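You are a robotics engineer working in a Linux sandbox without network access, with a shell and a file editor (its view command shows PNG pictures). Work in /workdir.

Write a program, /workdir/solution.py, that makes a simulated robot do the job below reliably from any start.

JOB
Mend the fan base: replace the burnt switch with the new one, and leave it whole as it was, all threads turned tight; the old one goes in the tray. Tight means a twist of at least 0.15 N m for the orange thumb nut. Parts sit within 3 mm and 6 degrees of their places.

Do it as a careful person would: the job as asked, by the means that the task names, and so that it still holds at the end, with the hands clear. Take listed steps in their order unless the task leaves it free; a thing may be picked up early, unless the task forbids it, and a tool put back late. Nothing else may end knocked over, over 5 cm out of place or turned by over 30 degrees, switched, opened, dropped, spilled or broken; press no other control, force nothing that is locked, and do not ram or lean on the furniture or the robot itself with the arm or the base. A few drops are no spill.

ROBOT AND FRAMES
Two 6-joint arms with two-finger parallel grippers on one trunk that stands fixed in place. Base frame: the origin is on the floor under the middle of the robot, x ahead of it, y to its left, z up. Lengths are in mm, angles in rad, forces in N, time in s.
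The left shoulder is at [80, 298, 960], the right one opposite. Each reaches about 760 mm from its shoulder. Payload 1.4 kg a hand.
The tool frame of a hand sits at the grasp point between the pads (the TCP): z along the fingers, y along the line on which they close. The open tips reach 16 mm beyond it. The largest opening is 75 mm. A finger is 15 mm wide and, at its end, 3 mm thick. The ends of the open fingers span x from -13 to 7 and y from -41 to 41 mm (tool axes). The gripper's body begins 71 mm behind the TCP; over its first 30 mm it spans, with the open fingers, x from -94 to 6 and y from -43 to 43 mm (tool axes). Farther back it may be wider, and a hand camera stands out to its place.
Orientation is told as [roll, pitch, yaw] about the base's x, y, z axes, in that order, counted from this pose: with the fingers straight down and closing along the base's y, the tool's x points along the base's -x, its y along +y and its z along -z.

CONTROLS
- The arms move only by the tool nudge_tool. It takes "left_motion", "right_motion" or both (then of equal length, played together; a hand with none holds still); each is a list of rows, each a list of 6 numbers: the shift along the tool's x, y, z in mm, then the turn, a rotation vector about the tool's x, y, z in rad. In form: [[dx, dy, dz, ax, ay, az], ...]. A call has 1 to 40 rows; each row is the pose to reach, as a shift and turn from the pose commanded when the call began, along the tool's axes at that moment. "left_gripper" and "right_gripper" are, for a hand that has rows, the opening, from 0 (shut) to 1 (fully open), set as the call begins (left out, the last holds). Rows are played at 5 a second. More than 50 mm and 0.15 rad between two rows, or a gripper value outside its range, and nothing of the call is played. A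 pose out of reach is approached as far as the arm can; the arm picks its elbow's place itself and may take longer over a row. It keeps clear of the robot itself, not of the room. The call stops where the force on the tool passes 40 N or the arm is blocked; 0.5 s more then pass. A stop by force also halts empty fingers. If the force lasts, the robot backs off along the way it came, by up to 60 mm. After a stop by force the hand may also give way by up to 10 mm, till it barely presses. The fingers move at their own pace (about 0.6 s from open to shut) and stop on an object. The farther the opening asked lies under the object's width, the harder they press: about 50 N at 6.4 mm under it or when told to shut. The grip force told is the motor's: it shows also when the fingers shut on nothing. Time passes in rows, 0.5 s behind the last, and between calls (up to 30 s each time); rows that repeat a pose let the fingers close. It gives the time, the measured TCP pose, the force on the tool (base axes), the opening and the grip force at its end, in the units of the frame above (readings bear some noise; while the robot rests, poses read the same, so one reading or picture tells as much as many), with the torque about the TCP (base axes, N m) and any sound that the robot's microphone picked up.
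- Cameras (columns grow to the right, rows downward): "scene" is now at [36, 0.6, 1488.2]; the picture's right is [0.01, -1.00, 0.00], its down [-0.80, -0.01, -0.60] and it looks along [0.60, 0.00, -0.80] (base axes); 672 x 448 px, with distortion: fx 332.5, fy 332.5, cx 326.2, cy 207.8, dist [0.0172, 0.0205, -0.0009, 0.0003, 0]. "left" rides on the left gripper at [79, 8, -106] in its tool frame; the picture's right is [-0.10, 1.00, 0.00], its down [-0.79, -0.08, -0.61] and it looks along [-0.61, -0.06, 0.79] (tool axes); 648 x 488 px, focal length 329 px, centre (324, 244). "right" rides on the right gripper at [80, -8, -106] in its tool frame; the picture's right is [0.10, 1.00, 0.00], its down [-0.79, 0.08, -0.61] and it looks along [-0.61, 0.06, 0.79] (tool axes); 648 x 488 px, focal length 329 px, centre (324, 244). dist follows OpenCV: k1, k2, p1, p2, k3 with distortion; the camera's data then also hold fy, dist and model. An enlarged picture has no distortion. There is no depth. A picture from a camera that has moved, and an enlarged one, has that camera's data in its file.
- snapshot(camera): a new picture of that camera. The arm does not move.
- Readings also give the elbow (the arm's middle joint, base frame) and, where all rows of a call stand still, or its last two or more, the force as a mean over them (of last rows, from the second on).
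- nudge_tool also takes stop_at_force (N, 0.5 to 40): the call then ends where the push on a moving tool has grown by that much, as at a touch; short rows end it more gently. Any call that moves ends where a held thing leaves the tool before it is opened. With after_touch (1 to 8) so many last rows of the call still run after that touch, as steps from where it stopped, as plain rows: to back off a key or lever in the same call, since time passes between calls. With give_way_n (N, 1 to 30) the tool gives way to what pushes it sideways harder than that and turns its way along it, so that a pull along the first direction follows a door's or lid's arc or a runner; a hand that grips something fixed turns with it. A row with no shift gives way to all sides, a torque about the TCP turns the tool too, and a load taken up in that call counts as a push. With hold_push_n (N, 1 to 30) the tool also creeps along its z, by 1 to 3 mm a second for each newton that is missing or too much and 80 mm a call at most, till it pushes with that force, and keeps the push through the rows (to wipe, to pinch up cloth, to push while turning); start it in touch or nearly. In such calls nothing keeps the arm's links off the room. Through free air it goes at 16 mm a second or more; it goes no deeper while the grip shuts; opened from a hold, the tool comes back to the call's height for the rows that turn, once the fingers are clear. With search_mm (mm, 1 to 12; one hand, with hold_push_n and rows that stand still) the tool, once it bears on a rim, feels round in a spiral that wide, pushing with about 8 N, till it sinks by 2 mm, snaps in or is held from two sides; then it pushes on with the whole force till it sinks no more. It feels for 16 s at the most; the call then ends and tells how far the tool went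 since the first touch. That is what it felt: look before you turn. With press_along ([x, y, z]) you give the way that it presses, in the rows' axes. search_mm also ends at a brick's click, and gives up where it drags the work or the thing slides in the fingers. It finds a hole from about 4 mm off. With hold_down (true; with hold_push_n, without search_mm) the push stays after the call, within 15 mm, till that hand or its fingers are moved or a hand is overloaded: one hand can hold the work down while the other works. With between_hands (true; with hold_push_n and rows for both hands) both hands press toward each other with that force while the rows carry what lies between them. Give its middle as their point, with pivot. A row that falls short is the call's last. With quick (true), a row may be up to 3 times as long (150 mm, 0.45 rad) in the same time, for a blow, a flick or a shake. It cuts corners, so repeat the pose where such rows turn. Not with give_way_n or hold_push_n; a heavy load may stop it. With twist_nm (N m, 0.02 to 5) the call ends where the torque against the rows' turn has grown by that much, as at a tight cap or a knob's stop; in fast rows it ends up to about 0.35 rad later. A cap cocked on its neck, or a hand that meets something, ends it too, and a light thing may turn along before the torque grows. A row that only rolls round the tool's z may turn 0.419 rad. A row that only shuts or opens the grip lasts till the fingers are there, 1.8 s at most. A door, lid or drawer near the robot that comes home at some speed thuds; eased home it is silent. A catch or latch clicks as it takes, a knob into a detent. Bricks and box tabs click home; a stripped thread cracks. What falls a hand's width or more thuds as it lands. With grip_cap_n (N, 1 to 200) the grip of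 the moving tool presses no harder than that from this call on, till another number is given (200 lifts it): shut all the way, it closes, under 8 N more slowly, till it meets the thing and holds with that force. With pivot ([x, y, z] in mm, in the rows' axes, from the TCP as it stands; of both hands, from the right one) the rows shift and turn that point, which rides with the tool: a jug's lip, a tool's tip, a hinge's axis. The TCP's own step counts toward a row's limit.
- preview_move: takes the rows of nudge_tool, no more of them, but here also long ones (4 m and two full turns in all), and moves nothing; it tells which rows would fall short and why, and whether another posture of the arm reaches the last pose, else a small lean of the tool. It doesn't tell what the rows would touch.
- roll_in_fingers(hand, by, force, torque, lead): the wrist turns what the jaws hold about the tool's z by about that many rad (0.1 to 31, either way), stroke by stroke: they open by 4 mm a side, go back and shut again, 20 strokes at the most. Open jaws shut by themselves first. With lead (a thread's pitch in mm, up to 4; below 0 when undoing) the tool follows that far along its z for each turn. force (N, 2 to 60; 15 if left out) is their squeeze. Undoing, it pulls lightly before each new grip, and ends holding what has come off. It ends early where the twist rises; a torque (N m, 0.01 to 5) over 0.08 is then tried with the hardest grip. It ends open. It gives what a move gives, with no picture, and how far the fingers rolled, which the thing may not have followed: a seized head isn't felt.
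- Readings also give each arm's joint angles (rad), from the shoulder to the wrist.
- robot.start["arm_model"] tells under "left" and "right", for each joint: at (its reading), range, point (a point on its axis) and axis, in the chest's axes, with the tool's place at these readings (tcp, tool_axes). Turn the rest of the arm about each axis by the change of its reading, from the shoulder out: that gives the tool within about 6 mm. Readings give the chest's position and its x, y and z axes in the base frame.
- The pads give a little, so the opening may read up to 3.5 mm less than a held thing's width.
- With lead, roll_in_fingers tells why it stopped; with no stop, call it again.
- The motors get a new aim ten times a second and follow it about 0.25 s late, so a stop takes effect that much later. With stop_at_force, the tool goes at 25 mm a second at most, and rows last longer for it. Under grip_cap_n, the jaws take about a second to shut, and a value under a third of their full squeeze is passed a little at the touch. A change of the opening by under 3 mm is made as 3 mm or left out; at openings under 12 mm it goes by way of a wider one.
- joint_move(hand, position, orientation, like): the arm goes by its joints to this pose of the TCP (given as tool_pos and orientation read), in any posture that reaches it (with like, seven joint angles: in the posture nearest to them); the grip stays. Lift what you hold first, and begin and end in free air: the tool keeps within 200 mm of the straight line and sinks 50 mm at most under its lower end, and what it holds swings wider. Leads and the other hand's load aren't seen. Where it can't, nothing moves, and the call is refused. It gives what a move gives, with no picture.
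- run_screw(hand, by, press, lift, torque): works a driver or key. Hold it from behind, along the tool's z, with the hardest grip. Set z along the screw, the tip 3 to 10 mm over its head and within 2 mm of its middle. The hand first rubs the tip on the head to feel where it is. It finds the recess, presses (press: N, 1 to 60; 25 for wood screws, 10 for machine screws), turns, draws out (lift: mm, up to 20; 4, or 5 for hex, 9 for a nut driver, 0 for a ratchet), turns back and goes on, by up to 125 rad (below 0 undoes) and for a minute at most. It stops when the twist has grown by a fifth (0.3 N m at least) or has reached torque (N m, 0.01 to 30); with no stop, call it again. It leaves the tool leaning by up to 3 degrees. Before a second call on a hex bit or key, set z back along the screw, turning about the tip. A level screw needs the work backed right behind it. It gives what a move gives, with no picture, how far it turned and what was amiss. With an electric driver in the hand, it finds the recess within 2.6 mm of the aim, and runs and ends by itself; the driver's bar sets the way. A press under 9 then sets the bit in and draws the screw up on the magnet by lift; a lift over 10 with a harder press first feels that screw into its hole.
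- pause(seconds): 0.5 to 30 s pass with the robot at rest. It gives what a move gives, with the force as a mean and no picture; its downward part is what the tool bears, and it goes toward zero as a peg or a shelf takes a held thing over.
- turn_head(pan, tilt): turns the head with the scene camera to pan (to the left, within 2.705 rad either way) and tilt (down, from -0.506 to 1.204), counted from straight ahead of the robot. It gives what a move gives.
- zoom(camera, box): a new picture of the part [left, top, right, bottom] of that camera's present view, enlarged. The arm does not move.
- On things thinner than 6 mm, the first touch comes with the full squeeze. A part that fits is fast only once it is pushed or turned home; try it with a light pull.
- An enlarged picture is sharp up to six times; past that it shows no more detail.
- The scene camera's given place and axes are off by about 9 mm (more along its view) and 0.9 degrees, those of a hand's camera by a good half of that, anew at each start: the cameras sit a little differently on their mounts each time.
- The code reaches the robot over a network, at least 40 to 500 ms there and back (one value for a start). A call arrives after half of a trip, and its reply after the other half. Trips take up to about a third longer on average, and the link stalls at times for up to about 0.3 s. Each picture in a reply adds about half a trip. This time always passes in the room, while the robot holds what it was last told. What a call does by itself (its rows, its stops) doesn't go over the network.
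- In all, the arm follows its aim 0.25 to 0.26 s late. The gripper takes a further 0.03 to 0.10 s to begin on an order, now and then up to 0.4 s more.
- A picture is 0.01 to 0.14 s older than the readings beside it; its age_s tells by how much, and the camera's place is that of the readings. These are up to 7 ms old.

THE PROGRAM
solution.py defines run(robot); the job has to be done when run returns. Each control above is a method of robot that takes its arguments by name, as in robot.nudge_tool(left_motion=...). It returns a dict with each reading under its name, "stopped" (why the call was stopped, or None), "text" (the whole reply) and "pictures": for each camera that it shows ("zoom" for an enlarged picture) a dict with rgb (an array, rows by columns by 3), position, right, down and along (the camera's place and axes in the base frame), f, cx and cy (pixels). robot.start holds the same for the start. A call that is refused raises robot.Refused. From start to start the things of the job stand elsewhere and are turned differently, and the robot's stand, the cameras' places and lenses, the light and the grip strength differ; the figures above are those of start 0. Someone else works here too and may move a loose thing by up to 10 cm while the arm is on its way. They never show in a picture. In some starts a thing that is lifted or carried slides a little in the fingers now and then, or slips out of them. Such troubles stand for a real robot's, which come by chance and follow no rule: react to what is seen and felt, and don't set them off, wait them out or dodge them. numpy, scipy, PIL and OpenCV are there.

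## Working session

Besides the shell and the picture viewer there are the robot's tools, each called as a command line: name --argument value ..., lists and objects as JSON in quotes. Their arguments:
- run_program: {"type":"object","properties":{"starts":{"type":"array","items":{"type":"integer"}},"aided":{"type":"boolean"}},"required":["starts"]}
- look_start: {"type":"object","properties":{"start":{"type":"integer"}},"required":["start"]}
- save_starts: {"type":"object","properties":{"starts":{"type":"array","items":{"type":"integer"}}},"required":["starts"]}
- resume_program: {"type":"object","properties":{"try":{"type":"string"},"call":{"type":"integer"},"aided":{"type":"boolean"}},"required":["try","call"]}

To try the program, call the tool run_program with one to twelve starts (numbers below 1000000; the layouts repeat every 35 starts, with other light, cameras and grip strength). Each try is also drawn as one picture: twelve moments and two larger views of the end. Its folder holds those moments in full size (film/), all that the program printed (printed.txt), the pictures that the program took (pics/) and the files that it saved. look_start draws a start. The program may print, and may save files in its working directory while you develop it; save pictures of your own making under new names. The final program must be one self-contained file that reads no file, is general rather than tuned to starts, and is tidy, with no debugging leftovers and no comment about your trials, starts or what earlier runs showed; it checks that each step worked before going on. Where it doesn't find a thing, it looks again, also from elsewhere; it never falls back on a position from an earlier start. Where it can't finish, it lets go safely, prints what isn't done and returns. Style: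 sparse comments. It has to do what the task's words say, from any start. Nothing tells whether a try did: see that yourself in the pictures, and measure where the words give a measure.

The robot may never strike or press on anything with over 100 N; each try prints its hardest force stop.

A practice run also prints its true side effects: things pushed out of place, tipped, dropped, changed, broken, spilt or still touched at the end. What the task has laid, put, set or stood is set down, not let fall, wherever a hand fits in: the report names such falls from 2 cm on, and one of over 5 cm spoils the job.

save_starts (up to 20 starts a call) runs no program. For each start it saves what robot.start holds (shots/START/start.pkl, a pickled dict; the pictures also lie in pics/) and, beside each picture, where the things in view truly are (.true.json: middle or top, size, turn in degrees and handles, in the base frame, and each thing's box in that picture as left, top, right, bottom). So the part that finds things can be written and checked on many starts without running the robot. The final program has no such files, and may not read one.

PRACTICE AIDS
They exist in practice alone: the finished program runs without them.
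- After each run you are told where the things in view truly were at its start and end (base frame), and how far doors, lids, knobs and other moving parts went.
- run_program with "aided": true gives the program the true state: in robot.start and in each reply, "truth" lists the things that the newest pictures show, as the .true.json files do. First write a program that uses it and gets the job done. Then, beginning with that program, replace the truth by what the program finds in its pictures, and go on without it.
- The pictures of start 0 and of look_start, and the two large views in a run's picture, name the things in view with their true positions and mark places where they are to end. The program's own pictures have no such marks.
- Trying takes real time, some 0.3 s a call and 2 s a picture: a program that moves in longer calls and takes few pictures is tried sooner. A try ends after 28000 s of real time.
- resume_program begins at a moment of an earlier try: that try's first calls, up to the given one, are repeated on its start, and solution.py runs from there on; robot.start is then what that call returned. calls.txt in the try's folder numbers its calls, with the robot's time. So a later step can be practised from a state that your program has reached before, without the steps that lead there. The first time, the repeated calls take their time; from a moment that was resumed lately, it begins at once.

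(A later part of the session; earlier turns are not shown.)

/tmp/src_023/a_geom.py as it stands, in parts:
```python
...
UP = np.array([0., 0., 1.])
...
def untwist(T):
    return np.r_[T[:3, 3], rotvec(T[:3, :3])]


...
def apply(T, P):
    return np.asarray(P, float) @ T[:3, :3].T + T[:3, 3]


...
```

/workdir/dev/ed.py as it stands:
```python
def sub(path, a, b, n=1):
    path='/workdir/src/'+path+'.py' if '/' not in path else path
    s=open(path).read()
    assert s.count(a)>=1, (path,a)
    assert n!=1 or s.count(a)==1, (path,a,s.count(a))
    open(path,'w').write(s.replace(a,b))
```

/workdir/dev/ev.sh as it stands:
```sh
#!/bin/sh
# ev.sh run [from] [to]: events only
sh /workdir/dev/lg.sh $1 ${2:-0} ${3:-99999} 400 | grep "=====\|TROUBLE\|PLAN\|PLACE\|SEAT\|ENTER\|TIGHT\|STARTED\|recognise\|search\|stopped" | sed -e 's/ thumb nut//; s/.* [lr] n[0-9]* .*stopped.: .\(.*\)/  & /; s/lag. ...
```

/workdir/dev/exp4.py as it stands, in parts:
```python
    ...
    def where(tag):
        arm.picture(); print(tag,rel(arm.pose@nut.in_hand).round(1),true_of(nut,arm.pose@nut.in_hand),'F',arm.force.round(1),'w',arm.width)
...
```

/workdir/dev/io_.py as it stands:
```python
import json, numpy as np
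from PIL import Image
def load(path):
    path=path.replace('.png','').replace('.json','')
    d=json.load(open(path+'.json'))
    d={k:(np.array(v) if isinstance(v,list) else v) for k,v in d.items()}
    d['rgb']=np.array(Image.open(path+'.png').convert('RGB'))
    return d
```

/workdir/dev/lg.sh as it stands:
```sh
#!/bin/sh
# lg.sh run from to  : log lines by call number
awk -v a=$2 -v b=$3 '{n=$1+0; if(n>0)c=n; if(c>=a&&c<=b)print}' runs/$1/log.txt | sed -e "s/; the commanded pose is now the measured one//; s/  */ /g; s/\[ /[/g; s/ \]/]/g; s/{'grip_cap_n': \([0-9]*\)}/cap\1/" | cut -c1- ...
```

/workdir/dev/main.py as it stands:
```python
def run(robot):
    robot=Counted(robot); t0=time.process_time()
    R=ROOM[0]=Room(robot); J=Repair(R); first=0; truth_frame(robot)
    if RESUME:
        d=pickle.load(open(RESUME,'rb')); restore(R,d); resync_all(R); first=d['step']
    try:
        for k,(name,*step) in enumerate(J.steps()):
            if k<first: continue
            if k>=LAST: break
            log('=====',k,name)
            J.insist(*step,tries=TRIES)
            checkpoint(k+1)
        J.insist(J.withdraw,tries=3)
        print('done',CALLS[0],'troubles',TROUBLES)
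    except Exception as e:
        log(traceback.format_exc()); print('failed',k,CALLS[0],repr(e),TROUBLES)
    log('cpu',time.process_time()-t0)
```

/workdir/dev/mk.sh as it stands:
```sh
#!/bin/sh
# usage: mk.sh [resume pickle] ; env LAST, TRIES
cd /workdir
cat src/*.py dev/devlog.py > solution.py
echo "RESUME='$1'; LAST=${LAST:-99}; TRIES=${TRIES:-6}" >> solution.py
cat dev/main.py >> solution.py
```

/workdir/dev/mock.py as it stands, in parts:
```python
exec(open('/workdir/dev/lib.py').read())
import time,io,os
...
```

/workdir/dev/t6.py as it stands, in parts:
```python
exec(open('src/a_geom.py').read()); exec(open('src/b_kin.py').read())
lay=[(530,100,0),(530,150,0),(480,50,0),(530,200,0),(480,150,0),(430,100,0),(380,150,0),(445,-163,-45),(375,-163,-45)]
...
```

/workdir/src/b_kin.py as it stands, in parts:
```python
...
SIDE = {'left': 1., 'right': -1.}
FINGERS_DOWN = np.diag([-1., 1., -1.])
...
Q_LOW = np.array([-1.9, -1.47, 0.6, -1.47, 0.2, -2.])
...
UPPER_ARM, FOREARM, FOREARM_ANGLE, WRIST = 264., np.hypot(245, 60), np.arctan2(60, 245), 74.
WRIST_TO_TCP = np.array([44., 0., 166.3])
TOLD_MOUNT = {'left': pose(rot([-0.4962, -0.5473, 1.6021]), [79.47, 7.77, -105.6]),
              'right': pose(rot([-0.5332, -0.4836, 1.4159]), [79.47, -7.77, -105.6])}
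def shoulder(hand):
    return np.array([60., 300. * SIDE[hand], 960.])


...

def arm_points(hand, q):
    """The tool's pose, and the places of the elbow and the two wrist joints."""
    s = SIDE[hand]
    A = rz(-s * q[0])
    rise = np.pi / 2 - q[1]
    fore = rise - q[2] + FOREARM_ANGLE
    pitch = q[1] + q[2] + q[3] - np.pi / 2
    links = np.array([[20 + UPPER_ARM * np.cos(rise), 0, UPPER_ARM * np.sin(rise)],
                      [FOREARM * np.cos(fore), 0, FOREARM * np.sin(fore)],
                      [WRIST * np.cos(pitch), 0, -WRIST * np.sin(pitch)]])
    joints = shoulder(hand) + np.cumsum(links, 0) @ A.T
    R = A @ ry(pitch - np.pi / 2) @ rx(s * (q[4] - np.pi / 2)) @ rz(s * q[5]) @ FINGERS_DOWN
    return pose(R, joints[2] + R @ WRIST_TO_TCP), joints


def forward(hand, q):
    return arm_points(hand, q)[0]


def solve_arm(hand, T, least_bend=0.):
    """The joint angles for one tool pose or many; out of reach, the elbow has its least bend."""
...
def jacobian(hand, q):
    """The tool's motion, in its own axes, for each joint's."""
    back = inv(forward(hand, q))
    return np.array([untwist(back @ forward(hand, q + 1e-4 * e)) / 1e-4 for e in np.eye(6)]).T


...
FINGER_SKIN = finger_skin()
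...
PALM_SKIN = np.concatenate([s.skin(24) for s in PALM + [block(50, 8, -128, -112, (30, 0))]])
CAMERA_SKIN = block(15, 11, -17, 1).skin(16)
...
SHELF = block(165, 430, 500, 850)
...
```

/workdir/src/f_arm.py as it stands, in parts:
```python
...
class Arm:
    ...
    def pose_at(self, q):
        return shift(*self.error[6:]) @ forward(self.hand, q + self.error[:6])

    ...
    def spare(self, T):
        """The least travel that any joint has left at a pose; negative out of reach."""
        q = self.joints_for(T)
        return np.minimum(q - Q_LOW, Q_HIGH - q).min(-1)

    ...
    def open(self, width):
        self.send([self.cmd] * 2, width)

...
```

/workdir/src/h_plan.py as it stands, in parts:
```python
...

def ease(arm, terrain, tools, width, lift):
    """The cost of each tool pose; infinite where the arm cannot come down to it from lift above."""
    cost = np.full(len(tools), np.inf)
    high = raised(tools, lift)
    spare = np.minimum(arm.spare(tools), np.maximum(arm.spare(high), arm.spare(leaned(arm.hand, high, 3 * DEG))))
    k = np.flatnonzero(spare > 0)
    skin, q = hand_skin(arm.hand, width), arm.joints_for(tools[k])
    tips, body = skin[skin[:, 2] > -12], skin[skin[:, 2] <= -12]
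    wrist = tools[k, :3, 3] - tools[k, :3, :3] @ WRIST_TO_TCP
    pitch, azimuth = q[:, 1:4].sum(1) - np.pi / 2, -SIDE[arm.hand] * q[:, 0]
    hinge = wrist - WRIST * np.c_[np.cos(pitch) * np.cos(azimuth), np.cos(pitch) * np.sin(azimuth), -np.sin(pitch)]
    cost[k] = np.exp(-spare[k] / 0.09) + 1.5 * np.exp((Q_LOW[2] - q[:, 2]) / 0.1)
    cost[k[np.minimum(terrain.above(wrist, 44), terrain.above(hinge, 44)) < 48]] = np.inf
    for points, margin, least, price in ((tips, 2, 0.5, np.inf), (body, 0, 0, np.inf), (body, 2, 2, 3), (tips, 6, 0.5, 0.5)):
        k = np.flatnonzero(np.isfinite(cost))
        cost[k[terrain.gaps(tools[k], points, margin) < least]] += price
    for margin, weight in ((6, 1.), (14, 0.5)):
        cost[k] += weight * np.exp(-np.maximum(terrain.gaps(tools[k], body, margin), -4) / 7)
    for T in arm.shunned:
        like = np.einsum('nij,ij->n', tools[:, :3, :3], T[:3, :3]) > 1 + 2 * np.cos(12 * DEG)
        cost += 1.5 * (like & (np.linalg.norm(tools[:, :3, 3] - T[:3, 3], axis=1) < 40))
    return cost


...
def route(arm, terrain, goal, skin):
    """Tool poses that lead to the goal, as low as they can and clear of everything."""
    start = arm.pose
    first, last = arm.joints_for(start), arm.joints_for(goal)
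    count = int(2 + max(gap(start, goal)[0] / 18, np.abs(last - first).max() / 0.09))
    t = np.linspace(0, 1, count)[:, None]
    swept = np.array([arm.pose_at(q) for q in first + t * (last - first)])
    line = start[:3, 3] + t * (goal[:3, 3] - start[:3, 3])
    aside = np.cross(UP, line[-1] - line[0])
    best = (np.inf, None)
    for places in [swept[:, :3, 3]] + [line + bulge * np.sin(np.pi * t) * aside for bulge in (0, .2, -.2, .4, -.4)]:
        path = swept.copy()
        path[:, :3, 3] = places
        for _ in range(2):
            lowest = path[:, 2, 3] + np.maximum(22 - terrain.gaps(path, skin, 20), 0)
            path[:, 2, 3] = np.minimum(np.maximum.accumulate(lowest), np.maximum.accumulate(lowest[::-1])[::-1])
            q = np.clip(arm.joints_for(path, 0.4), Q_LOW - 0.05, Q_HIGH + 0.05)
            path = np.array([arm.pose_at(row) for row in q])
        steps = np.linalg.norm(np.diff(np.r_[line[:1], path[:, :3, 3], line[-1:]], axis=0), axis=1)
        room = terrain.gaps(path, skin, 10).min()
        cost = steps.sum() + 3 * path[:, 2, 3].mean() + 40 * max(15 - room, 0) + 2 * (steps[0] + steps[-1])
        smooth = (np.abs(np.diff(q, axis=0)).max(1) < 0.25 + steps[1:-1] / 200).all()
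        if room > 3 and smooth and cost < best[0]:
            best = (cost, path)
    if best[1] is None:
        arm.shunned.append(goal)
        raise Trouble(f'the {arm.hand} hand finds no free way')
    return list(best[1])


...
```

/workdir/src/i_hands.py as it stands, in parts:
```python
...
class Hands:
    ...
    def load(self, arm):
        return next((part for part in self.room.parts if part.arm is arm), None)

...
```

```bash
cd /workdir && cat > /tmp/g.py <<'E'
exec(open('/workdir/dev/lib.py').read())
import re,collections
rows=pickle.load(open('runs/028_start5/prev.pkl','rb'))
print(collections.Counter(re.sub(r'[-\d.]+','#',t)[:110] for T,t in rows).most_common(6))
ok=np.array(['every row' in t for T,t in rows])
Ts=np.array([T for T,t in rows])
fing=np.r_[FINGER_SKIN+[0,37,0],(FINGER_SKIN+[0,37,0])*[1,-1,1]]
def feats(T):
    el,hi,wr=arm_points('right',solve_arm('right',T))[1]
    d=lambda P:dist(np.atleast_2d(P)).min()
    return [d(apply(T,[0,0,0])),d(apply(T,fing)),d(apply(T,PALM_SKIN)),d(apply(T@TOLD_MOUNT['right'],CAMERA_SKIN)),d(wr),d(hi),d(apply(T,[-44,0,-80]))]
def dist(P):
    a=np.maximum(P[:,0]-165,0); b=np.maximum(P[:,2]-850,0); c=np.maximum(np.abs(P[:,1])-430,0)
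    return np.sqrt(a*a+b*b+c*c)
F=np.array([feats(T) for T in Ts])
print(ok.mean())
for j,n in enumerate('tcp fingers palm cam wrist hinge mid'.split()):
    print(n,'ok min',np.sort(F[ok,j])[:5].round(),'bad max',np.sort(F[~ok,j])[-5:].round())
m=F[:,1:4].min(1)
for lo in range(0,70,5): k=(m>=lo)&(m<lo+5); print(lo,k.sum(),ok[k].sum())
E
python /tmp/g.py
```

```text
[('every row is in reach', 298), ("right hand would fall short: row #, # (row #: the arm would meet the robot's body; short by # mm and # rad; no", 54), ("right hand would fall short: row # (row #: the arm would meet the robot's body; short by # mm and # rad; no cl", 45), ("right hand would fall short: row #, # (row #: the arm would meet the robot's body; short by # mm and # rad; an", 14), ('right hand would fall short: row #, #, # (row #: joint # at its end (# is at the shoulder); short by # mm and ', 6), ('right hand would fall short: row #, #, # (row #: joint #, # at its end (# is at the shoulder); short by # mm a', 2)]
0.7095238095238096
tcp ok min [18. 18. 20. 21. 22.] bad max [120. 121. 121. 124. 124.]
fingers ok min [1. 1. 1. 1. 1.] bad max [37. 42. 45. 80. 91.]
palm ok min [1. 2. 5. 8. 8.] bad max [39. 40. 43. 45. 64.]
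cam ok min [0. 1. 1. 1. 2.] bad max [187. 190. 196. 202. 203.]
wrist ok min [41. 41. 61. 68. 72.] bad max [148. 149. 158. 163. 184.]
hinge ok min [ 69.  82. 102. 102. 103.] bad max [205. 208. 216. 217. 232.]
mid ok min [62. 68. 68. 68. 69.] bad max [106. 114. 121. 140. 143.]
0 148 36
5 32 29
10 28 26
15 20 18
20 19 18
25 23 23
30 32 31
35 28 28
40 25 24
45 23 23
50 15 15
55 5 5
60 8 8
65 4 4
```

```bash
cd /workdir && cat >> /tmp/g.py <<'E'
for T,(_,t),f,mm,o in zip(Ts,rows,F,m,ok):
    if not o and mm>1 : 
        i=np.argmin(dist(apply(T,np.r_[fing,PALM_SKIN])))
        print(f.round(),np.r_[fing,PALM_SKIN][i].round(),solve_arm('right',T).round(1),t[29:120])
print('ok with small', [(f.round()[1:4].tolist()) for f,mm,o in zip(F,m,ok) if o and mm<5][:40])
E
python /tmp/g.py | tail -n +24; sh dev/ev.sh 023_start5 | head -40 | tail -22
```

```text
[ 52.  11.  43.  89. 148. 208. 106.] [  6. -40.  16.] [-0.   0.7  2.3  0.8  1.   0.7] row 1 (row 1: joint 4 at its end (1 is at the shoulder); short by 187.0 mm and 0.593 rad; a
[ 25.   4.  20.  39. 125. 188.  84.] [ 6. 40. 16.] [ 0.2  0.3  2.5  0.5  1.7 -0. ] row 2, 3 (row 2: the arm would meet the robot's body; short by 45.0 mm and 0.0 rad; another
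[124.  31.  45. 196. 163. 217. 114.] [-92.  62. -52.] [ 0.5  0.4  2.3  0.6  1.2 -1.9] row 1, 2, 3 (row 1: joint 4, 6 at its end (1 is at the shoulder); short by 199.0 mm and 1.6
[ 45.   7.  14.  12. 122. 186.  77.] [  6. -62. -64.] [ 0.1 -0.1  2.8  0.3  1.8  0.4] row 2, 3 (row 2: the arm would meet the robot's body; short by 53.0 mm and 0.0 rad; no clea
[ 33.   3.  12.  10. 116. 177.  77.] [  6.  62. -52.] [ 0.2  0.2  2.7  0.3  1.4 -0.3] row 2, 3 (row 2: the arm would meet the robot's body; short by 52.0 mm and 0.0 rad; another
[ 54.  11.  14.  95. 115. 174.  60.] [  6. -42.   4.] [-0.5  0.3  2.5  0.4  2.3  1.7] row 3 (row 3: the arm would meet the robot's body; short by 21.0 mm and 0.0 rad; no clear p
[117.  17.  28. 187. 141. 199.  98.] [-92.  62. -52.] [ 0.6  0.4  2.3  0.6  1.5 -1.9] row 1, 2, 3 (row 1: joint 6 at its end (1 is at the shoulder); short by 170.0 mm and 1.536 
[121.  22.  27. 202. 131. 189.  91.] [-92.  62. -52.] [ 0.9  0.6  2.   0.7  1.5 -1.9] row 1, 2, 3 (row 1: joint 6 at its end (1 is at the shoulder); short by 236.0 mm and 1.414 
[121.  18.  29. 190. 149. 205.  99.] [-92.  62. -52.] [ 0.8  0.4  2.1  0.5  1.3 -1.7] row 1, 2, 3 (row 1: joint 4, 6 at its end (1 is at the shoulder); short by 257.0 mm and 1.6
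[ 95.   5.   9. 105.  80. 141.  54.] [-70. -57. -40.] [-1.1  0.3  2.6  0.1  1.2  1.5] row 2, 3 (row 2: the arm would meet the robot's body; short by 18.0 mm and 0.0 rad; no clea
[106.  45.  64. 203. 184. 232. 121.] [-85.  60. -46.] [ 0.8  0.7  1.8  0.8  0.9 -1.8] row 1, 2, 3 (row 1: joint 4 at its end (1 is at the shoulder); short by 378.0 mm and 2.147 
[ 80.   5.  14.  68. 107. 162.  62.] [  6. -62. -64.] [-1.1  0.8  2.2  0.8  0.9  0.7] row 2, 3 (row 2: the arm would meet the robot's body; short by 41.0 mm and 0.0 rad; no clea
[ 52.   7.  40. 143. 146. 205.  78.] [-55.  54. -34.] [ 0.6  0.4  2.3  0.7  0.8 -1.9] row 1, 2, 3 (row 1: joint 4 at its end (1 is at the shoulder); short by 316.0 mm and 2.286 
[ 73.  42.  19.   3. 128. 184.  99.] [  80.    8. -112.] [-0.1 -0.   2.8  0.2  1.6  0.1] row 2, 3 (row 2: the arm would meet the robot's body; short by 69.0 mm and 0.0 rad; another
ok with small [[4.0, 21.0, 45.0], [1.0, 17.0, 31.0], [25.0, 17.0, 1.0], [23.0, 2.0, 7.0], [1.0, 22.0, 140.0], [1.0, 16.0, 29.0], [3.0, 15.0, 4.0], [4.0, 21.0, 32.0], [53.0, 8.0, 2.0], [2.0, 21.0, 56.0], [14.0, 19.0, 4.0], [1.0, 15.0, 24.0], [3.0, 17.0, 33.0], [3.0, 18.0, 106.0], [2.0, 1.0, 114.0], [4.0, 25.0, 87.0], [4.0, 16.0, 27.0], [41.0, 30.0, 4.0], [5.0, 39.0, 48.0], [2.0, 19.0, 29.0], [67.0, 20.0, 5.0], [1.0, 22.0, 117.0], [1.0, 18.0, 21.0], [1.0, 13.0, 12.0], [39.0, 17.0, 1.0], [4.0, 52.0, 43.0], [4.0, 14.0, 153.0], [4.0, 17.0, 150.0], [3.0, 55.0, 49.0], [4.0, 10.0, 16.0], [54.0, 21.0, 3.0], [52.0, 14.0, 0.0], [42.0, 5.0, 3.0], [4.0, 23.0, 115.0], [4.0, 31.0, 66.0], [44.0, 17.0, 1.0]]
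===== 4 take out the battery
 203 PLAN battery from [0. 0. 63.] tilt 0.0 yaw 0.0 right width 24 46 roll 0 lean 0 cost 2.18 
 222 PLACE battery [304.3 -317.5 3.] tilt 0.0 yaw -149.9 True
===== 5 put the burnt switch in the tray
 241 PLAN burnt switch from [0. -4. 39.] tilt 0.0 yaw -90.0 right width 16.0 30.0 roll 0 lean 5 cost 0.22 
 259 PLACE burnt switch [28.7 -239.8 11.1] tilt 0.0 yaw -83.5 True
===== 6 fit the new switch
 276 PLAN new switch from [-44.9 -251.4 8.2] tilt 90.0 yaw -101.5 right width 23.3 37.3 roll -8 lean -15 cost 13.9 stops
 277 TROUBLE the right arm: out of reach
 281 PLAN new switch from [-44.9 -251.4 8.2] tilt 90.0 yaw -101.5 right width 23.3 37.3 roll -8 lean -15 cost 15.4 stops
 282 TROUBLE the right arm: out of reach
 287 PLAN new switch from [-44.9 -251.4 8.2] tilt 90.0 yaw -101.5 right width 23.3 31.299999999999997 roll 0 lean -5 cost 15.
 288 TROUBLE the right arm: out of reach
 292 PLAN new switch from [-44.9 -251.4 8.2] tilt 90.0 yaw -101.5 left width 23.3 31.299999999999997 roll -8 lean -15 cost 15
 296 TROUBLE the left arm: out of reach
 300 PLAN new switch from [-44.9 -251.4 8.2] tilt 90.0 yaw -101.5 right width 23.3 31.299999999999997 roll 0 lean -5 cost 15.
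 307 recognise new switch 0 0 
 308 recognise new switch 0 0 
 308 TROUBLE the new switch is not where it was
 315 recognise new switch 0.57 0.74 [-47.8 -250. 8.3] tilt 89.9 yaw -100.7
 315 PLAN new switch from [-47.8 -250. 8.2] tilt 90.0 yaw -101.7 right width 23.3 37.3 roll 0 lean -5 cost 15.49 stops
 316 TROUBLE the right arm: out of reach
```

```bash
cd /workdir && grep -n "arm_points\|forward(\|pose_at" src/*.py | cut -c1-170; python - <<'E'
exec(open('/workdir/dev/ed.py').read())
s=open('src/b_kin.py').read()
a=s.index("def arm_points"); b=s.index("def forward")
s=s[:a]+'''def arm_points(hand, q):
    """For one set of joint angles or many: the tool's pose, and the places of the elbow and the two wrist joints."""
    s, (turn, lift, elbow, bend, tip, roll) = SIDE[hand], q.T
    pitch = lift + elbow + bend - np.pi / 2
    rises = np.array([np.pi / 2 - lift, np.pi / 2 - lift - elbow + FOREARM_ANGLE, -pitch]).T
    out, up = (np.cumsum(f(rises) * [UPPER_ARM, FOREARM, WRIST], -1).T for f in (np.cos, np.sin))
    joints = shoulder(hand) + np.stack([(out + 20) * np.cos(turn), (out + 20) * np.sin(-s * turn), up], -1)
    R = Rotation.from_euler('ZYX', np.array([-s * turn, pitch - np.pi / 2, s * (tip - np.pi / 2)]).T)
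    T = np.zeros(q.shape[:-1] + (4, 4)) + np.eye(4)
    T[..., :3, :3] = (R * Rotation.from_rotvec(np.multiply.outer(s * roll, UP))).as_matrix() @ FINGERS_DOWN
    T[..., :3, 3] = joints[2] + T[..., :3, :3] @ WRIST_TO_TCP
    return T, joints


'''+s[b:]
open('src/b_kin.py','w').write(s)
sub('b_kin',"np.array([untwist(back @ forward(hand, q + 1e-4 * e)) / 1e-4 for e in np.eye(6)]).T","np.array([untwist(back @ T) / 1e-4 for T in forward(hand, q + 1e-4 * np.eye(6))]).T")
sub('h_plan',"swept = np.array([arm.pose_at(q) for q in first + t * (last - first)])","swept = arm.pose_at(first + t * (last - first))")
sub('h_plan',"path = np.array([arm.pose_at(row) for row in q])","path = arm.pose_at(q)")
sub('h_plan',"""    k = np.flatnonzero(spare > 0)
""","""    k = np.flatnonzero(spare > 0)
    if len(k) == 0:
        return cost
""")
sub('h_plan',"""    wrist = tools[k, :3, 3] - tools[k, :3, :3] @ WRIST_TO_TCP
    pitch, azimuth = q[:, 1:4].sum(1) - np.pi / 2, -SIDE[arm.hand] * q[:, 0]
    hinge = wrist - WRIST * np.c_[np.cos(pitch) * np.cos(azimuth), np.cos(pitch) * np.sin(azimuth), -np.sin(pitch)]
    cost[k] = np.exp(-spare[k] / 0.09) + 1.5 * np.exp((Q_LOW[2] - q[:, 2]) / 0.1)
""","""    readings, (_, hinge, wrist) = arm_points(arm.hand, q)
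    cost[k] = np.exp(-spare[k] / 0.09) + 1.5 * np.exp((Q_LOW[2] - q[:, 2]) / 0.1) + guard_cost(readings, skin)
""")
sub('h_plan',"""def ease(arm""",'''def guard_cost(readings, skin):
    """The robot keeps its hands off its own shelf, going by its readings."""
    cost, near = np.zeros(len(readings)), readings[:, 0, 3] < SHELF.corners[:, 0].max() + 150
    P = skin @ readings[near, :3, :3].transpose(0, 2, 1) + readings[near, None, :3, 3]
    apart = (np.abs(P - SHELF.middle) - np.ptp(SHELF.corners, axis=0) / 2).max(2).min(1)
    cost[near] = np.where(apart < 3, np.inf, 5 * np.exp(-np.maximum(apart, 0) / 8))
    return cost


def ease(arm''')
E
cat > /tmp/k.py <<'E'
exec(open('/workdir/dev/lib.py').read())
new=arm_points
s=open('/tmp/src_023/b_kin.py').read(); exec(s[s.index("def arm_points"):s.index("def forward")])
q=np.random.rand(5,6)
for h in SIDE:
    T,J=new(h,q); print(max(np.abs(T[i]-arm_points(h,q[i])[0]).max()+np.abs(J[:,i]-arm_points(h,q[i])[1]).max()+np.abs(new(h,q[i])[1]-J[:,i]).max()+np.abs(new(h,q[i])[0]-T[i]).max() for i in range(5)))
E
python /tmp/k.py; (timeout 560 python dev/mock.py 5 11 15 23 24 > /tmp/m1.txt 2>&1 &); timeout 560 python dev/mock.py 0 4 16 19 26 > /tmp/m2.txt 2>&1; sleep 15; cat /tmp/m1.txt /tmp/m2.txt | cut -c1-420
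```

```text
src/b_kin.py:26:def arm_points(hand, q):
src/b_kin.py:41:def forward(hand, q):
src/b_kin.py:42:    return arm_points(hand, q)[0]
src/b_kin.py:82:    back = inv(forward(hand, q))
src/b_kin.py:83:    return np.array([untwist(back @ forward(hand, q + 1e-4 * e)) / 1e-4 for e in np.eye(6)]).T
src/b_kin.py:118:    elbow, hinge, wrist = arm_points(hand, solve_arm(hand, T))[1]
src/f_arm.py:39:        return shift(*self.error[6:]) @ forward(self.hand, solve_arm(self.hand, reading) + self.error[:6])
src/f_arm.py:44:    def pose_at(self, q):
src/f_arm.py:45:        return shift(*self.error[6:]) @ forward(self.hand, q + self.error[:6])
src/f_arm.py:48:        return forward(self.hand, self.joints_for(T))
src/h_plan.py:46:    swept = np.array([arm.pose_at(q) for q in first + t * (last - first)])
src/h_plan.py:57:            path = np.array([arm.pose_at(row) for row in q])
src/i_hands.py:29:            self.travel(arm, arm.pose_at(Q_REST))
4.263256414560601e-14
4.263256414560601e-14
5 [ 410. -127.] nea:l20/168 >-86,224 far:r-15/104 >129,-172 cove:r-0(2.7) >276,-342 batt:r10(3.0) >-176,134 burn:r5(0.2) >34,-249 new:rV-15(16.5) >-159,25* new:r50(6.6) >147,-274* new:r5(0.1) >0,-4 batt:r10(0.3) >0,0 cove:r0(0.0) near:l15(0.1) >-56,68 far:r10(0.1) >56,-68 25s
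11 [ 445. -163.] nea:r5/152 >-147,123 far:r-5/112 >181,-137 cove:r-0(2.8) >226,-341 batt:r-0(3.1) >-170,33 burn:r5(0.2) >31,-218 new:r-10(10.2) >191,-186* new:r50(5.1) >129,-167* new:r10(0.1) >-0,-4 batt:r-0(0.0) >0,0 cove:r-0(0.0) near:r10(0.1) >-56,68 far:r0(0.0) >56,-68 20s
15 [380. 100.] nea:l25/176 >112,184 far:l-0/192 >64,168 cove:l-0(1.7) >32,296 batt:l-0(2.2) >-48,472 burn:r15(0.3) >-13,-285 new:rV0(14.5) >99,-353* new:r50(4.9) >102,-360* new:r15(0.3) >0,-4 batt:l-0(0.0) >0,0 cove:l0(0.0) near:l10(0.1) >-56,68 far:l10(0.1) >56,-68 24s
23 [ 445. -163.] nea:r5/152 >-147,123 far:r-5/112 >136,-205 cove:r-0(2.3) >215,-352 batt:r-0(2.8) >-170,33 burn:r10(0.2) >7,-245 new:rV-35(10.0) >142,-162* new:r20(0.5) >-0,-4 batt:r-0(0.0) >0,0 cove:r0(0.0) near:r10(0.1) >-56,68 far:r0(0.0) >56,-68 16s
24 [380. 150.] nea:l25/176 >-64,166 far:l-0/104 >128,150 cove:l-0(1.4) >48,278 batt:l-0(2.1) >-64,438 burn:l15(0.4) >29,-236 new:lV50(7.8) >-53,-166* new:l15(0.3) >0,-4 batt:l-0(0.0) >0,0 cove:l-0(0.0) near:l-10(0.1) >-56,68 far:l20(0.2) >56,-68 18s
0 [530. 150.] nea:l25/176 >-150,86 far:l30/64 >-150,-106 cove:l-0(1.8) >-86,278 batt:l-0(2.6) >-166,-10 burn:l35(2.2) >13,-249 new:r-5(9.2) >-94,-363* new:l50(5.6) >-147,-159* new:l5(0.3) >0,-4 batt:l-0(0.1) >0,0 cove:l-0(0.2) near:l-10(0.1) >-56,68 far:l30(0.5) >56,-68 22s
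4 [380. 150.] nea:l25/176 >112,358 far:l-0/104 >-32,-250 cove:l-0(1.7) >-16,278 batt:l-0(2.8) >-16,438 burn:r25(0.8) >94,-300 new:r-10(9.2) >-22,-309* new:r50(5.5) >-10,-314* new:r25(0.8) >0,-4 batt:l-0(0.0) >0,0 cove:l0(0.0) near:l10(0.2) >-56,68 far:l5(0.1) >56,-68 26s
16 [ 375. -163.] nea:r-10/104 >-143,59 far:r-5/112 >163,-156 cove:r-0(2.8) >287,-280 batt:r-0(2.2) >-154,184 burn:r5(0.3) >91,-294 new:r-15(11.2) >179,-319* new:r-35(5.7) >322,-421* new:r10(0.1) >-0,-4 batt:r0(0.1) >0,0 cove:r0(0.0) near:r-0(0.0) >-56,68 far:r0(0.0) >56,-68 24s
19 [ 410. -127.] nea:l20/168 >-108,202 far:r-15/104 >197,-149 cove:r-0(2.4) >265,-330 batt:r-0(2.3) >-165,77 burn:r10(0.2) >69,-214 new:l25(9.9) >-156,254* new:r50(5.7) >181,-195* new:r5(0.1) >0,-4 batt:r-0(0.0) >0,0 cove:r-0(0.0) near:l15(0.1) >-56,68 far:r-0(0.0) >56,-68 22s
26 [ 410. -127.] nea:l20/168 >-97,235 far:r-15/104 >50,-183 cove:r-0(3.0) >288,-398 batt:r10(2.8) >-165,122 burn:r5(0.2) >95,-304 new:l25(10.9) >-147,207* new:l-35(6.1) >-59,183* new:r25(0.9) >0,-4 batt:r10(0.1) >0,0 cove:r-0(0.0) near:l15(0.1) >-56,68 far:r5(0.1) >56,-68 22s
```

```bash
cd /workdir && cp -r src /tmp/src_029 && TRIES=8 sh dev/mk.sh && python -c "import ast;ast.parse(open('solution.py').read())"
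```

```text
(no output)
```

run_program --starts '[35,36,37,38,39,40,45,50,59,46]' --aided true

```text
start 35: the program ran to its end; ended at 2107 s after 1085 calls; force stops 0; side effects: none; picture: runs/029_start35/film.png
truly, at the start (base frame, mm): black base cover middle [530.0, 150.0, 838.0], turned -90.0 degrees; new switch middle [526.0, -195.0, 748.0], turned 176.0 degrees; orange thumb nut middle [474.0, 218.0, 828.0], turned -90.0 degrees; orange thumb nut middle [586.0, 82.0, 828.0], turned -90.0 degrees; scrap top [550.0, -104.0, 744.0], turned -175.0 degrees; switch block middle [420.0, -90.0, 745.0], turned -90.0 degrees; tray middle [550.0, -104.0, 754.0], turned -175.0 degrees
truly, at the end (base frame, mm): black base cover middle [530.0, 150.0, 838.0], turned -89.0 degrees; orange thumb nut middle [474.0, 218.0, 828.0], turned 10.0 degrees; orange thumb nut middle [586.0, 82.0, 828.0], turned 23.0 degrees; burnt switch middle [553.0, -106.0, 755.0], turned -41.0 degrees; scrap top [552.0, -105.0, 744.0], turned -175.0 degrees; bulb housing middle [510.0, -698.0, 781.0], turned -65.0 degrees; bulb housing middle [510.0, -780.0, 781.0], turned -105.0 degrees
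done 1085 troubles [734, 945, 981, 1014, 1049]

start 36: the program ran to its end; ended at 1745 s after 866 calls; force stops 0; side effects: none; picture: runs/029_start36/film.png
truly, at the start (base frame, mm): black base cover middle [480.0, 150.0, 838.0], turned -90.0 degrees; new switch middle [337.0, 51.0, 748.0], turned 20.0 degrees; orange thumb nut middle [424.0, 218.0, 828.0], turned -90.0 degrees; orange thumb nut middle [536.0, 82.0, 828.0], turned -90.0 degrees; scrap top [478.0, -82.0, 744.0], turned 70.0 degrees; switch block middle [370.0, -90.0, 745.0], turned -90.0 degrees; tray middle [478.0, -82.0, 754.0], turned 70.0 degrees
truly, at the end (base frame, mm): black base cover middle [481.0, 150.0, 838.0], turned -90.0 degrees; orange thumb nut middle [424.0, 218.0, 828.0], turned 3.0 degrees; orange thumb nut middle [536.0, 82.0, 828.0], turned -77.0 degrees; burnt switch middle [476.0, -85.0, 755.0], turned -21.0 degrees; scrap top [478.0, -82.0, 744.0], turned 70.0 degrees; bulb housing middle [460.0, -698.0, 781.0], turned -65.0 degrees; bulb housing middle [460.0, -780.0, 781.0], turned -105.0 degrees; housing board middle [460.0, -780.0, 751.0], turned -90.0 degrees
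done 866 troubles []

start 37: the program ran to its end; ended at 911 s after 518 calls; force stops 3, the hardest at 44 N; side effects: none; picture: runs/029_start37/film.png
truly, at the start (base frame, mm): black base cover middle [480.0, 150.0, 838.0], turned -90.0 degrees; new switch middle [346.0, -177.0, 748.0], turned -168.0 degrees; orange thumb nut middle [424.0, 218.0, 828.0], turned -90.0 degrees; orange thumb nut middle [536.0, 82.0, 828.0], turned -90.0 degrees; scrap top [506.0, -118.0, 744.0], turned -169.0 degrees; switch block middle [370.0, -90.0, 745.0], turned -90.0 degrees; tray middle [506.0, -118.0, 754.0], turned -169.0 degrees
truly, at the end (base frame, mm): battery carrier middle [466.0, 164.0, 805.0], turned -111.0 degrees; slim battery middle [312.0, 74.0, 766.0], turned -90.0 degrees; black base cover middle [432.0, 439.0, 762.0], turned 89.0 degrees; new switch middle [346.0, -177.0, 748.0], turned -168.0 degrees; orange thumb nut middle [557.0, 359.0, 748.0], turned -47.0 degrees; orange thumb nut middle [329.0, 170.0, 748.0], turned 174.0 degrees; scrap top [506.0, -118.0, 744.0], turned -169.0 degrees; switch block middle [370.0, -90.0, 745.0], turned -90.0 degrees; tray middle [506.0, -118.0, 754.0], turned -169.0 degrees; leaflet middle [760.0, 252.0, 873.0], turned -95.0 degrees; bulb housing middle [460.0, -698.0, 781.0], turned -65.0 degrees; housing board middle [460.0, -780.0, 751.0], turned -90.0 degrees
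failed 5 518 Trouble(Trouble('the left arm: stopped in row 17 (left hand): the held thing left the tool; the commanded pose is now the measured one')) [352, 372, 408, 437, 457, 482, 502, 513]

start 38: the program ran to its end; ended at 1949 s after 1015 calls; force stops 0; side effects: none; picture: runs/029_start38/film.png
truly, at the start (base frame, mm): black base cover middle [480.0, 200.0, 838.0], turned -90.0 degrees; new switch middle [398.0, 57.0, 752.0], turned 0.0 degrees; orange thumb nut middle [424.0, 268.0, 828.0], turned -90.0 degrees; orange thumb nut middle [536.0, 132.0, 828.0], turned -90.0 degrees; scrap top [510.0, -36.0, 744.0], turned 153.0 degrees; switch block middle [370.0, -40.0, 745.0], turned -90.0 degrees; tray middle [510.0, -36.0, 754.0], turned 153.0 degrees
truly, at the end (base frame, mm): black base cover middle [481.0, 199.0, 838.0], turned -90.0 degrees; orange thumb nut middle [424.0, 268.0, 828.0], turned -27.0 degrees; orange thumb nut middle [536.0, 132.0, 828.0], turned 175.0 degrees; burnt switch middle [509.0, -37.0, 755.0], turned -27.0 degrees; scrap top [510.0, -36.0, 744.0], turned 153.0 degrees; bulb housing middle [460.0, -648.0, 781.0], turned -65.0 degrees; bulb housing middle [460.0, -730.0, 781.0], turned -105.0 degrees; housing board middle [460.0, -730.0, 751.0], turned -90.0 degrees; bulb housing middle [460.0, -812.0, 781.0], turned -50.0 degrees
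done 1015 troubles []

start 39: the program ran to its end; ended at 1385 s after 799 calls; force stops 0; side effects: none; picture: runs/029_start39/film.png
truly, at the start (base frame, mm): black base cover middle [380.0, 150.0, 838.0], turned -90.0 degrees; new switch middle [375.0, -29.0, 748.0], turned 51.0 degrees; orange thumb nut middle [324.0, 218.0, 828.0], turned -90.0 degrees; orange thumb nut middle [436.0, 82.0, 828.0], turned -90.0 degrees; scrap top [470.0, -150.0, 744.0], turned -90.0 degrees; switch block middle [270.0, -90.0, 745.0], turned -90.0 degrees; tray middle [470.0, -150.0, 754.0], turned -90.0 degrees; leaflet middle [617.0, 256.0, 873.0], turned -81.0 degrees
truly, at the end (base frame, mm): black base cover middle [381.0, 151.0, 838.0], turned -90.0 degrees; orange thumb nut middle [324.0, 218.0, 828.0], turned -141.0 degrees; orange thumb nut middle [436.0, 82.0, 828.0], turned -72.0 degrees; burnt switch middle [472.0, -149.0, 755.0], turned 180.0 degrees; scrap top [470.0, -150.0, 744.0], turned -90.0 degrees; bulb housing middle [360.0, -698.0, 781.0], turned -65.0 degrees; bulb housing middle [360.0, -780.0, 781.0], turned -105.0 degrees; housing board middle [360.0, -780.0, 751.0], turned -90.0 degrees
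done 799 troubles []

start 40: the program ran to its end; ended at 1584 s after 964 calls; force stops 0; side effects: none; picture: runs/029_start40/film.png
truly, at the start (base frame, mm): black base cover middle [410.0, -127.0, 838.0], turned -135.0 degrees; new switch middle [193.0, -272.0, 748.0], turned -147.0 degrees; orange thumb nut middle [419.0, -40.0, 828.0], turned -135.0 degrees; orange thumb nut middle [402.0, -215.0, 828.0], turned -135.0 degrees; scrap top [258.0, -323.0, 744.0], turned -128.0 degrees; tray middle [258.0, -323.0, 754.0], turned -128.0 degrees; switch block middle [163.0, -219.0, 745.0], turned -135.0 degrees; leaflet middle [589.0, -303.0, 873.0], turned -128.0 degrees
truly, at the end (base frame, mm): black base cover middle [411.0, -127.0, 838.0], turned -135.0 degrees; orange thumb nut middle [419.0, -40.0, 828.0], turned -73.0 degrees; orange thumb nut middle [402.0, -215.0, 828.0], turned -12.0 degrees; burnt switch middle [258.0, -325.0, 755.0], turned 97.0 degrees; scrap top [258.0, -323.0, 744.0], turned -128.0 degrees; tray middle [258.0, -323.0, 754.0], turned -128.0 degrees; switch block middle [163.0, -219.0, 745.0], turned -135.0 degrees
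done 964 troubles [340, 356]

start 45: the program ran to its end; ended at 1667 s after 1105 calls; force stops 0; side effects: none; picture: runs/029_start45/film.png
truly, at the start (base frame, mm): black base cover middle [530.0, 100.0, 838.0], turned -90.0 degrees; new switch middle [340.0, 9.0, 748.0], turned 88.0 degrees; orange thumb nut middle [474.0, 168.0, 828.0], turned -90.0 degrees; orange thumb nut middle [586.0, 32.0, 828.0], turned -90.0 degrees; scrap top [539.0, -139.0, 744.0], turned -134.0 degrees; switch block middle [420.0, -140.0, 745.0], turned -90.0 degrees; tray middle [539.0, -139.0, 754.0], turned -134.0 degrees
truly, at the end (base frame, mm): black base cover middle [531.0, 100.0, 838.0], turned -90.0 degrees; orange thumb nut middle [474.0, 168.0, 828.0], turned -22.0 degrees; orange thumb nut middle [586.0, 32.0, 828.0], turned -31.0 degrees; burnt switch middle [541.0, -142.0, 755.0], turned -45.0 degrees; scrap top [540.0, -140.0, 744.0], turned -134.0 degrees; bulb housing middle [510.0, -748.0, 781.0], turned -65.0 degrees
done 1105 troubles []

start 50: the program ran to its end; ended at 2107 s after 1107 calls; force stops 2, the hardest at 48 N; side effects: none; picture: runs/029_start50/film.png
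truly, at the start (base frame, mm): black base cover middle [380.0, 100.0, 838.0], turned -90.0 degrees; new switch middle [211.0, 95.0, 748.0], turned 142.0 degrees; orange thumb nut middle [324.0, 168.0, 828.0], turned -90.0 degrees; orange thumb nut middle [436.0, 32.0, 828.0], turned -90.0 degrees; scrap top [362.0, -181.0, 744.0], turned 84.0 degrees; switch block middle [270.0, -140.0, 745.0], turned -90.0 degrees; tray middle [362.0, -181.0, 754.0], turned 84.0 degrees; leaflet middle [685.0, 21.0, 873.0], turned -99.0 degrees
truly, at the end (base frame, mm): black base cover middle [381.0, 99.0, 838.0], turned 90.0 degrees; orange thumb nut middle [324.0, 168.0, 828.0], turned -18.0 degrees; orange thumb nut middle [436.0, 32.0, 828.0], turned 75.0 degrees; burnt switch middle [363.0, -181.0, 755.0], turned -81.0 degrees; scrap top [362.0, -181.0, 744.0], turned 84.0 degrees; bulb housing middle [360.0, -748.0, 781.0], turned -65.0 degrees; bulb housing middle [360.0, -830.0, 781.0], turned -105.0 degrees; housing board middle [360.0, -830.0, 751.0], turned -90.0 degrees
done 1107 troubles [287, 299, 328, 731]

start 59: the program ran to its end; ended at 1765 s after 1199 calls; force stops 0; side effects: none; picture: runs/029_start59/film.png
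truly, at the start (base frame, mm): black base cover middle [380.0, 150.0, 838.0], turned -90.0 degrees; new switch middle [229.0, 36.0, 748.0], turned 1.0 degrees; orange thumb nut middle [324.0, 218.0, 828.0], turned -90.0 degrees; orange thumb nut middle [436.0, 82.0, 828.0], turned -90.0 degrees; scrap top [410.0, -92.0, 744.0], turned 102.0 degrees; tray middle [410.0, -92.0, 754.0], turned 102.0 degrees; switch block middle [270.0, -90.0, 745.0], turned -90.0 degrees; leaflet middle [639.0, 250.0, 873.0], turned -99.0 degrees
truly, at the end (base frame, mm): black base cover middle [381.0, 151.0, 838.0], turned -90.0 degrees; orange thumb nut middle [324.0, 218.0, 833.0], turned -29.0 degrees; burnt switch middle [411.0, -91.0, 755.0], turned -79.0 degrees; scrap top [410.0, -92.0, 744.0], turned 101.0 degrees; leaflet middle [639.0, 250.0, 873.0], turned -99.0 degrees; bulb housing middle [360.0, -698.0, 781.0], turned -65.0 degrees; switch block middle [270.0, -90.0, 745.0], turned -90.0 degrees; tray middle [410.0, -92.0, 754.0], turned 101.0 degrees; bulb housing middle [360.0, -780.0, 781.0], turned -105.0 degrees; housing board middle [360.0, -780.0, 751.0], turned -90.0 degrees; bulb housing middle [360.0, -862.0, 781.0], turned -50.0 degrees
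failed 9 1199 Trouble(Trouble('the left arm: stopped in row 1 (left hand): the held thing left the tool; the commanded pose is now the measured one')) [746, 983, 1011, 1044, 1078, 1108, 1141, 1165, 1195]

start 46: the program ran to its end; ended at 1786 s after 866 calls; force stops 0; side effects: none; picture: runs/029_start46/film.png
truly, at the start (base frame, mm): black base cover middle [445.0, -163.0, 838.0], turned -135.0 degrees; new switch middle [225.0, -146.0, 748.0], turned -124.0 degrees; orange thumb nut middle [454.0, -75.0, 828.0], turned -135.0 degrees; orange thumb nut middle [437.0, -250.0, 828.0], turned -135.0 degrees; scrap top [315.0, -333.0, 744.0], turned -86.0 degrees; tray middle [315.0, -333.0, 754.0], turned -86.0 degrees; switch block middle [198.0, -255.0, 745.0], turned -135.0 degrees; leaflet middle [676.0, -411.0, 873.0], turned -134.0 degrees
truly, at the end (base frame, mm): black base cover middle [446.0, -163.0, 838.0], turned -135.0 degrees; orange thumb nut middle [454.0, -75.0, 828.0], turned 26.0 degrees; orange thumb nut middle [437.0, -250.0, 828.0], turned -76.0 degrees; burnt switch middle [314.0, -333.0, 755.0], turned 94.0 degrees; scrap top [315.0, -333.0, 744.0], turned -86.0 degrees; tray middle [315.0, -333.0, 754.0], turned -86.0 degrees; switch block middle [198.0, -255.0, 745.0], turned -135.0 degrees
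done 866 troubles []
```

```bash
cd /workdir; sh dev/ev.sh 029_start37 330 9999 150; echo; sh dev/ev.sh 029_start50 200 340 150;  sh dev/ev.sh 029_start50 690 800 150
```

```text
===== 5 put the burnt switch in the tray
 333 PLAN burnt switch from [-0. -4. 39.] tilt 0.0 yaw -90.0 left width 16.0 30.0 roll 0 lean 30 cost 1.6 
   351 669 l n1 [-7.8 1. 82.1] ST 'stopped in row 1 (left hand): the force on the tool passed its limit at 41 N (the readings are from after the stop)
 352 TROUBLE the left arm: stopped in row 1 (left hand): the force on the tool passed its limit at 41 N (the readings are from after the stop)
 358 PLAN burnt switch from [-0. -4. 39.] tilt 0.0 yaw -90.0 left width 16.0 30.0 roll 0 lean 30 cost 3.11 stops
   371 693 l n1 [-1.9 0.7 89.3] ST 'stopped in row 1 (left hand): the force on the tool passed its limit at 41 N (the readings are from after the stop
 372 TROUBLE the left arm: stopped in row 1 (left hand): the force on the tool passed its limit at 41 N (the readings are from after the stop)
 378 PLAN burnt switch from [-0. -4. 39.] tilt 0.0 yaw -90.0 right width 16.0 30.0 roll 0 lean 45 cost 3.5 stops
 408 TROUBLE the fingers missed the burnt switch
 420 PLAN burnt switch from [-0. -4. 39.] tilt 0.0 yaw -90.0 left width 16.0 30.0 roll 0 lean 10 cost 3.79 stops
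 437 TROUBLE the base is not to be seen
 442 PLAN burnt switch from [-0. -4. 39.] tilt 0.0 yaw -90.0 left width 16.0 30.0 roll 0 lean 0 cost 4.13 stops
 457 TROUBLE the base is not to be seen
 462 PLAN burnt switch from [-0. -4. 39.] tilt 0.0 yaw -90.0 left width 16.0 30.0 roll 0 lean -5 cost 4.38 stops
   481 855 l n1 [-4.5 -3. 88.6] ST 'stopped in row 1 (left hand): the force on the tool passed its limit at 44 N (the readings are from after the stop
 482 TROUBLE the left arm: stopped in row 1 (left hand): the force on the tool passed its limit at 44 N (the readings are from after the stop)
 487 PLAN burnt switch from [-0. -4. 39.] tilt 0.0 yaw -90.0 left width 16.0 30.0 roll 0 lean 15 cost 4.36 stops
 502 TROUBLE the base is not to be seen
 511 PLAN burnt switch from [-0. -4. 39.] tilt 0.0 yaw -90.0 left width 16.0 30.0 roll 0 lean 45 cost 4.45 stops
   512 904 l n40 g30 [2.3 -3.5 101.] ST 'stopped in row 17 (left hand): the held thing left the tool', 'stops so far': '3, the hardest at 44 N', 'stop
 513 TROUBLE the left arm: stopped in row 17 (left hand): the held thing left the tool
<run_path>.Trouble: the left arm: stopped in row 17 (left hand): the held thing left the tool

 211 PLACE battery [-35.9 460.9 3.] tilt 0.0 yaw -150.6 True
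===== 5 put the burnt switch in the tray
 232 PLAN burnt switch from [0. -4. 39.] tilt 0.0 yaw -90.0 right width 16.0 30.0 roll 0 lean 15 cost 0.46 
 254 PLACE burnt switch [-21.5 -274. 11.1] tilt 0.0 yaw -81.2 True
===== 6 fit the new switch
 272 PLAN new switch from [-166. -11.4 8.2] tilt 90.0 yaw 141.8 left width 23.3 37.3 roll 0 lean 0 cost 14.69 stops
   286 717 l n1 [-159.3 -9.3 41.1] ST 'stopped in row 1 (left hand): the force on the tool passed its limit at 46 N (the readings are from after the s
 287 TROUBLE the left arm: stopped in row 1 (left hand): the force on the tool passed its limit at 46 N (the readings are from after the stop)
 292 PLAN new switch from [-166.5 -11.5 8.2] tilt 90.0 yaw 141.8 right width 23.3 37.3 roll 0 lean 0 cost 15.3 stops
 299 recognise new switch 0.61 0.14 
 299 TROUBLE the new switch is not where it was
 306 recognise new switch 0.59 0.71 [-164.2 -13.6 4.6] tilt 89.6 yaw 141.8 TRUE [-169. -5. 8.] t90 err [2.9 -1.2 -3.4]
 306 PLAN new switch from [-165.7 -12.9 8.2] tilt 90.0 yaw 141.9 left width 23.3 37.3 roll 0 lean 0 cost 16.19 stops
   327 810 l n1 [-158.3 -10.6 41.5] ST 'stopped in row 1 (left hand): the force on the tool passed its limit at 48 N (the readings are from after the 
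 328 TROUBLE the left arm: stopped in row 1 (left hand): the force on the tool passed its limit at 48 N (the readings are from after the stop)
 333 PLAN new switch from [-168. -11.3 8.2] tilt 90.0 yaw 141.8 left width 34.0 42.0 roll 0 lean 45 cost 16.31 stops
 707 ENTER cover [-0.2 -1.1 89.9] tilt 0.3 yaw 0.2 9.946792854957266
 709 PLACE cover [10.6 332.4 4.] tilt 0.0 yaw 179.4 True
 731 search cover 0.86 [-14.9 324.7 4.9] tilt 0.0 yaw -1.8
 731 TROUBLE the cover does not go into its seat
 735 PLAN cover from [-14.9 324.7 4.] tilt 0.0 yaw -1.8 left width 37 59 roll 0 lean -20 cost 0.68 
 762 PLACE cover [0. 0. 80.] tilt 0.0 yaw 0.0 True
```

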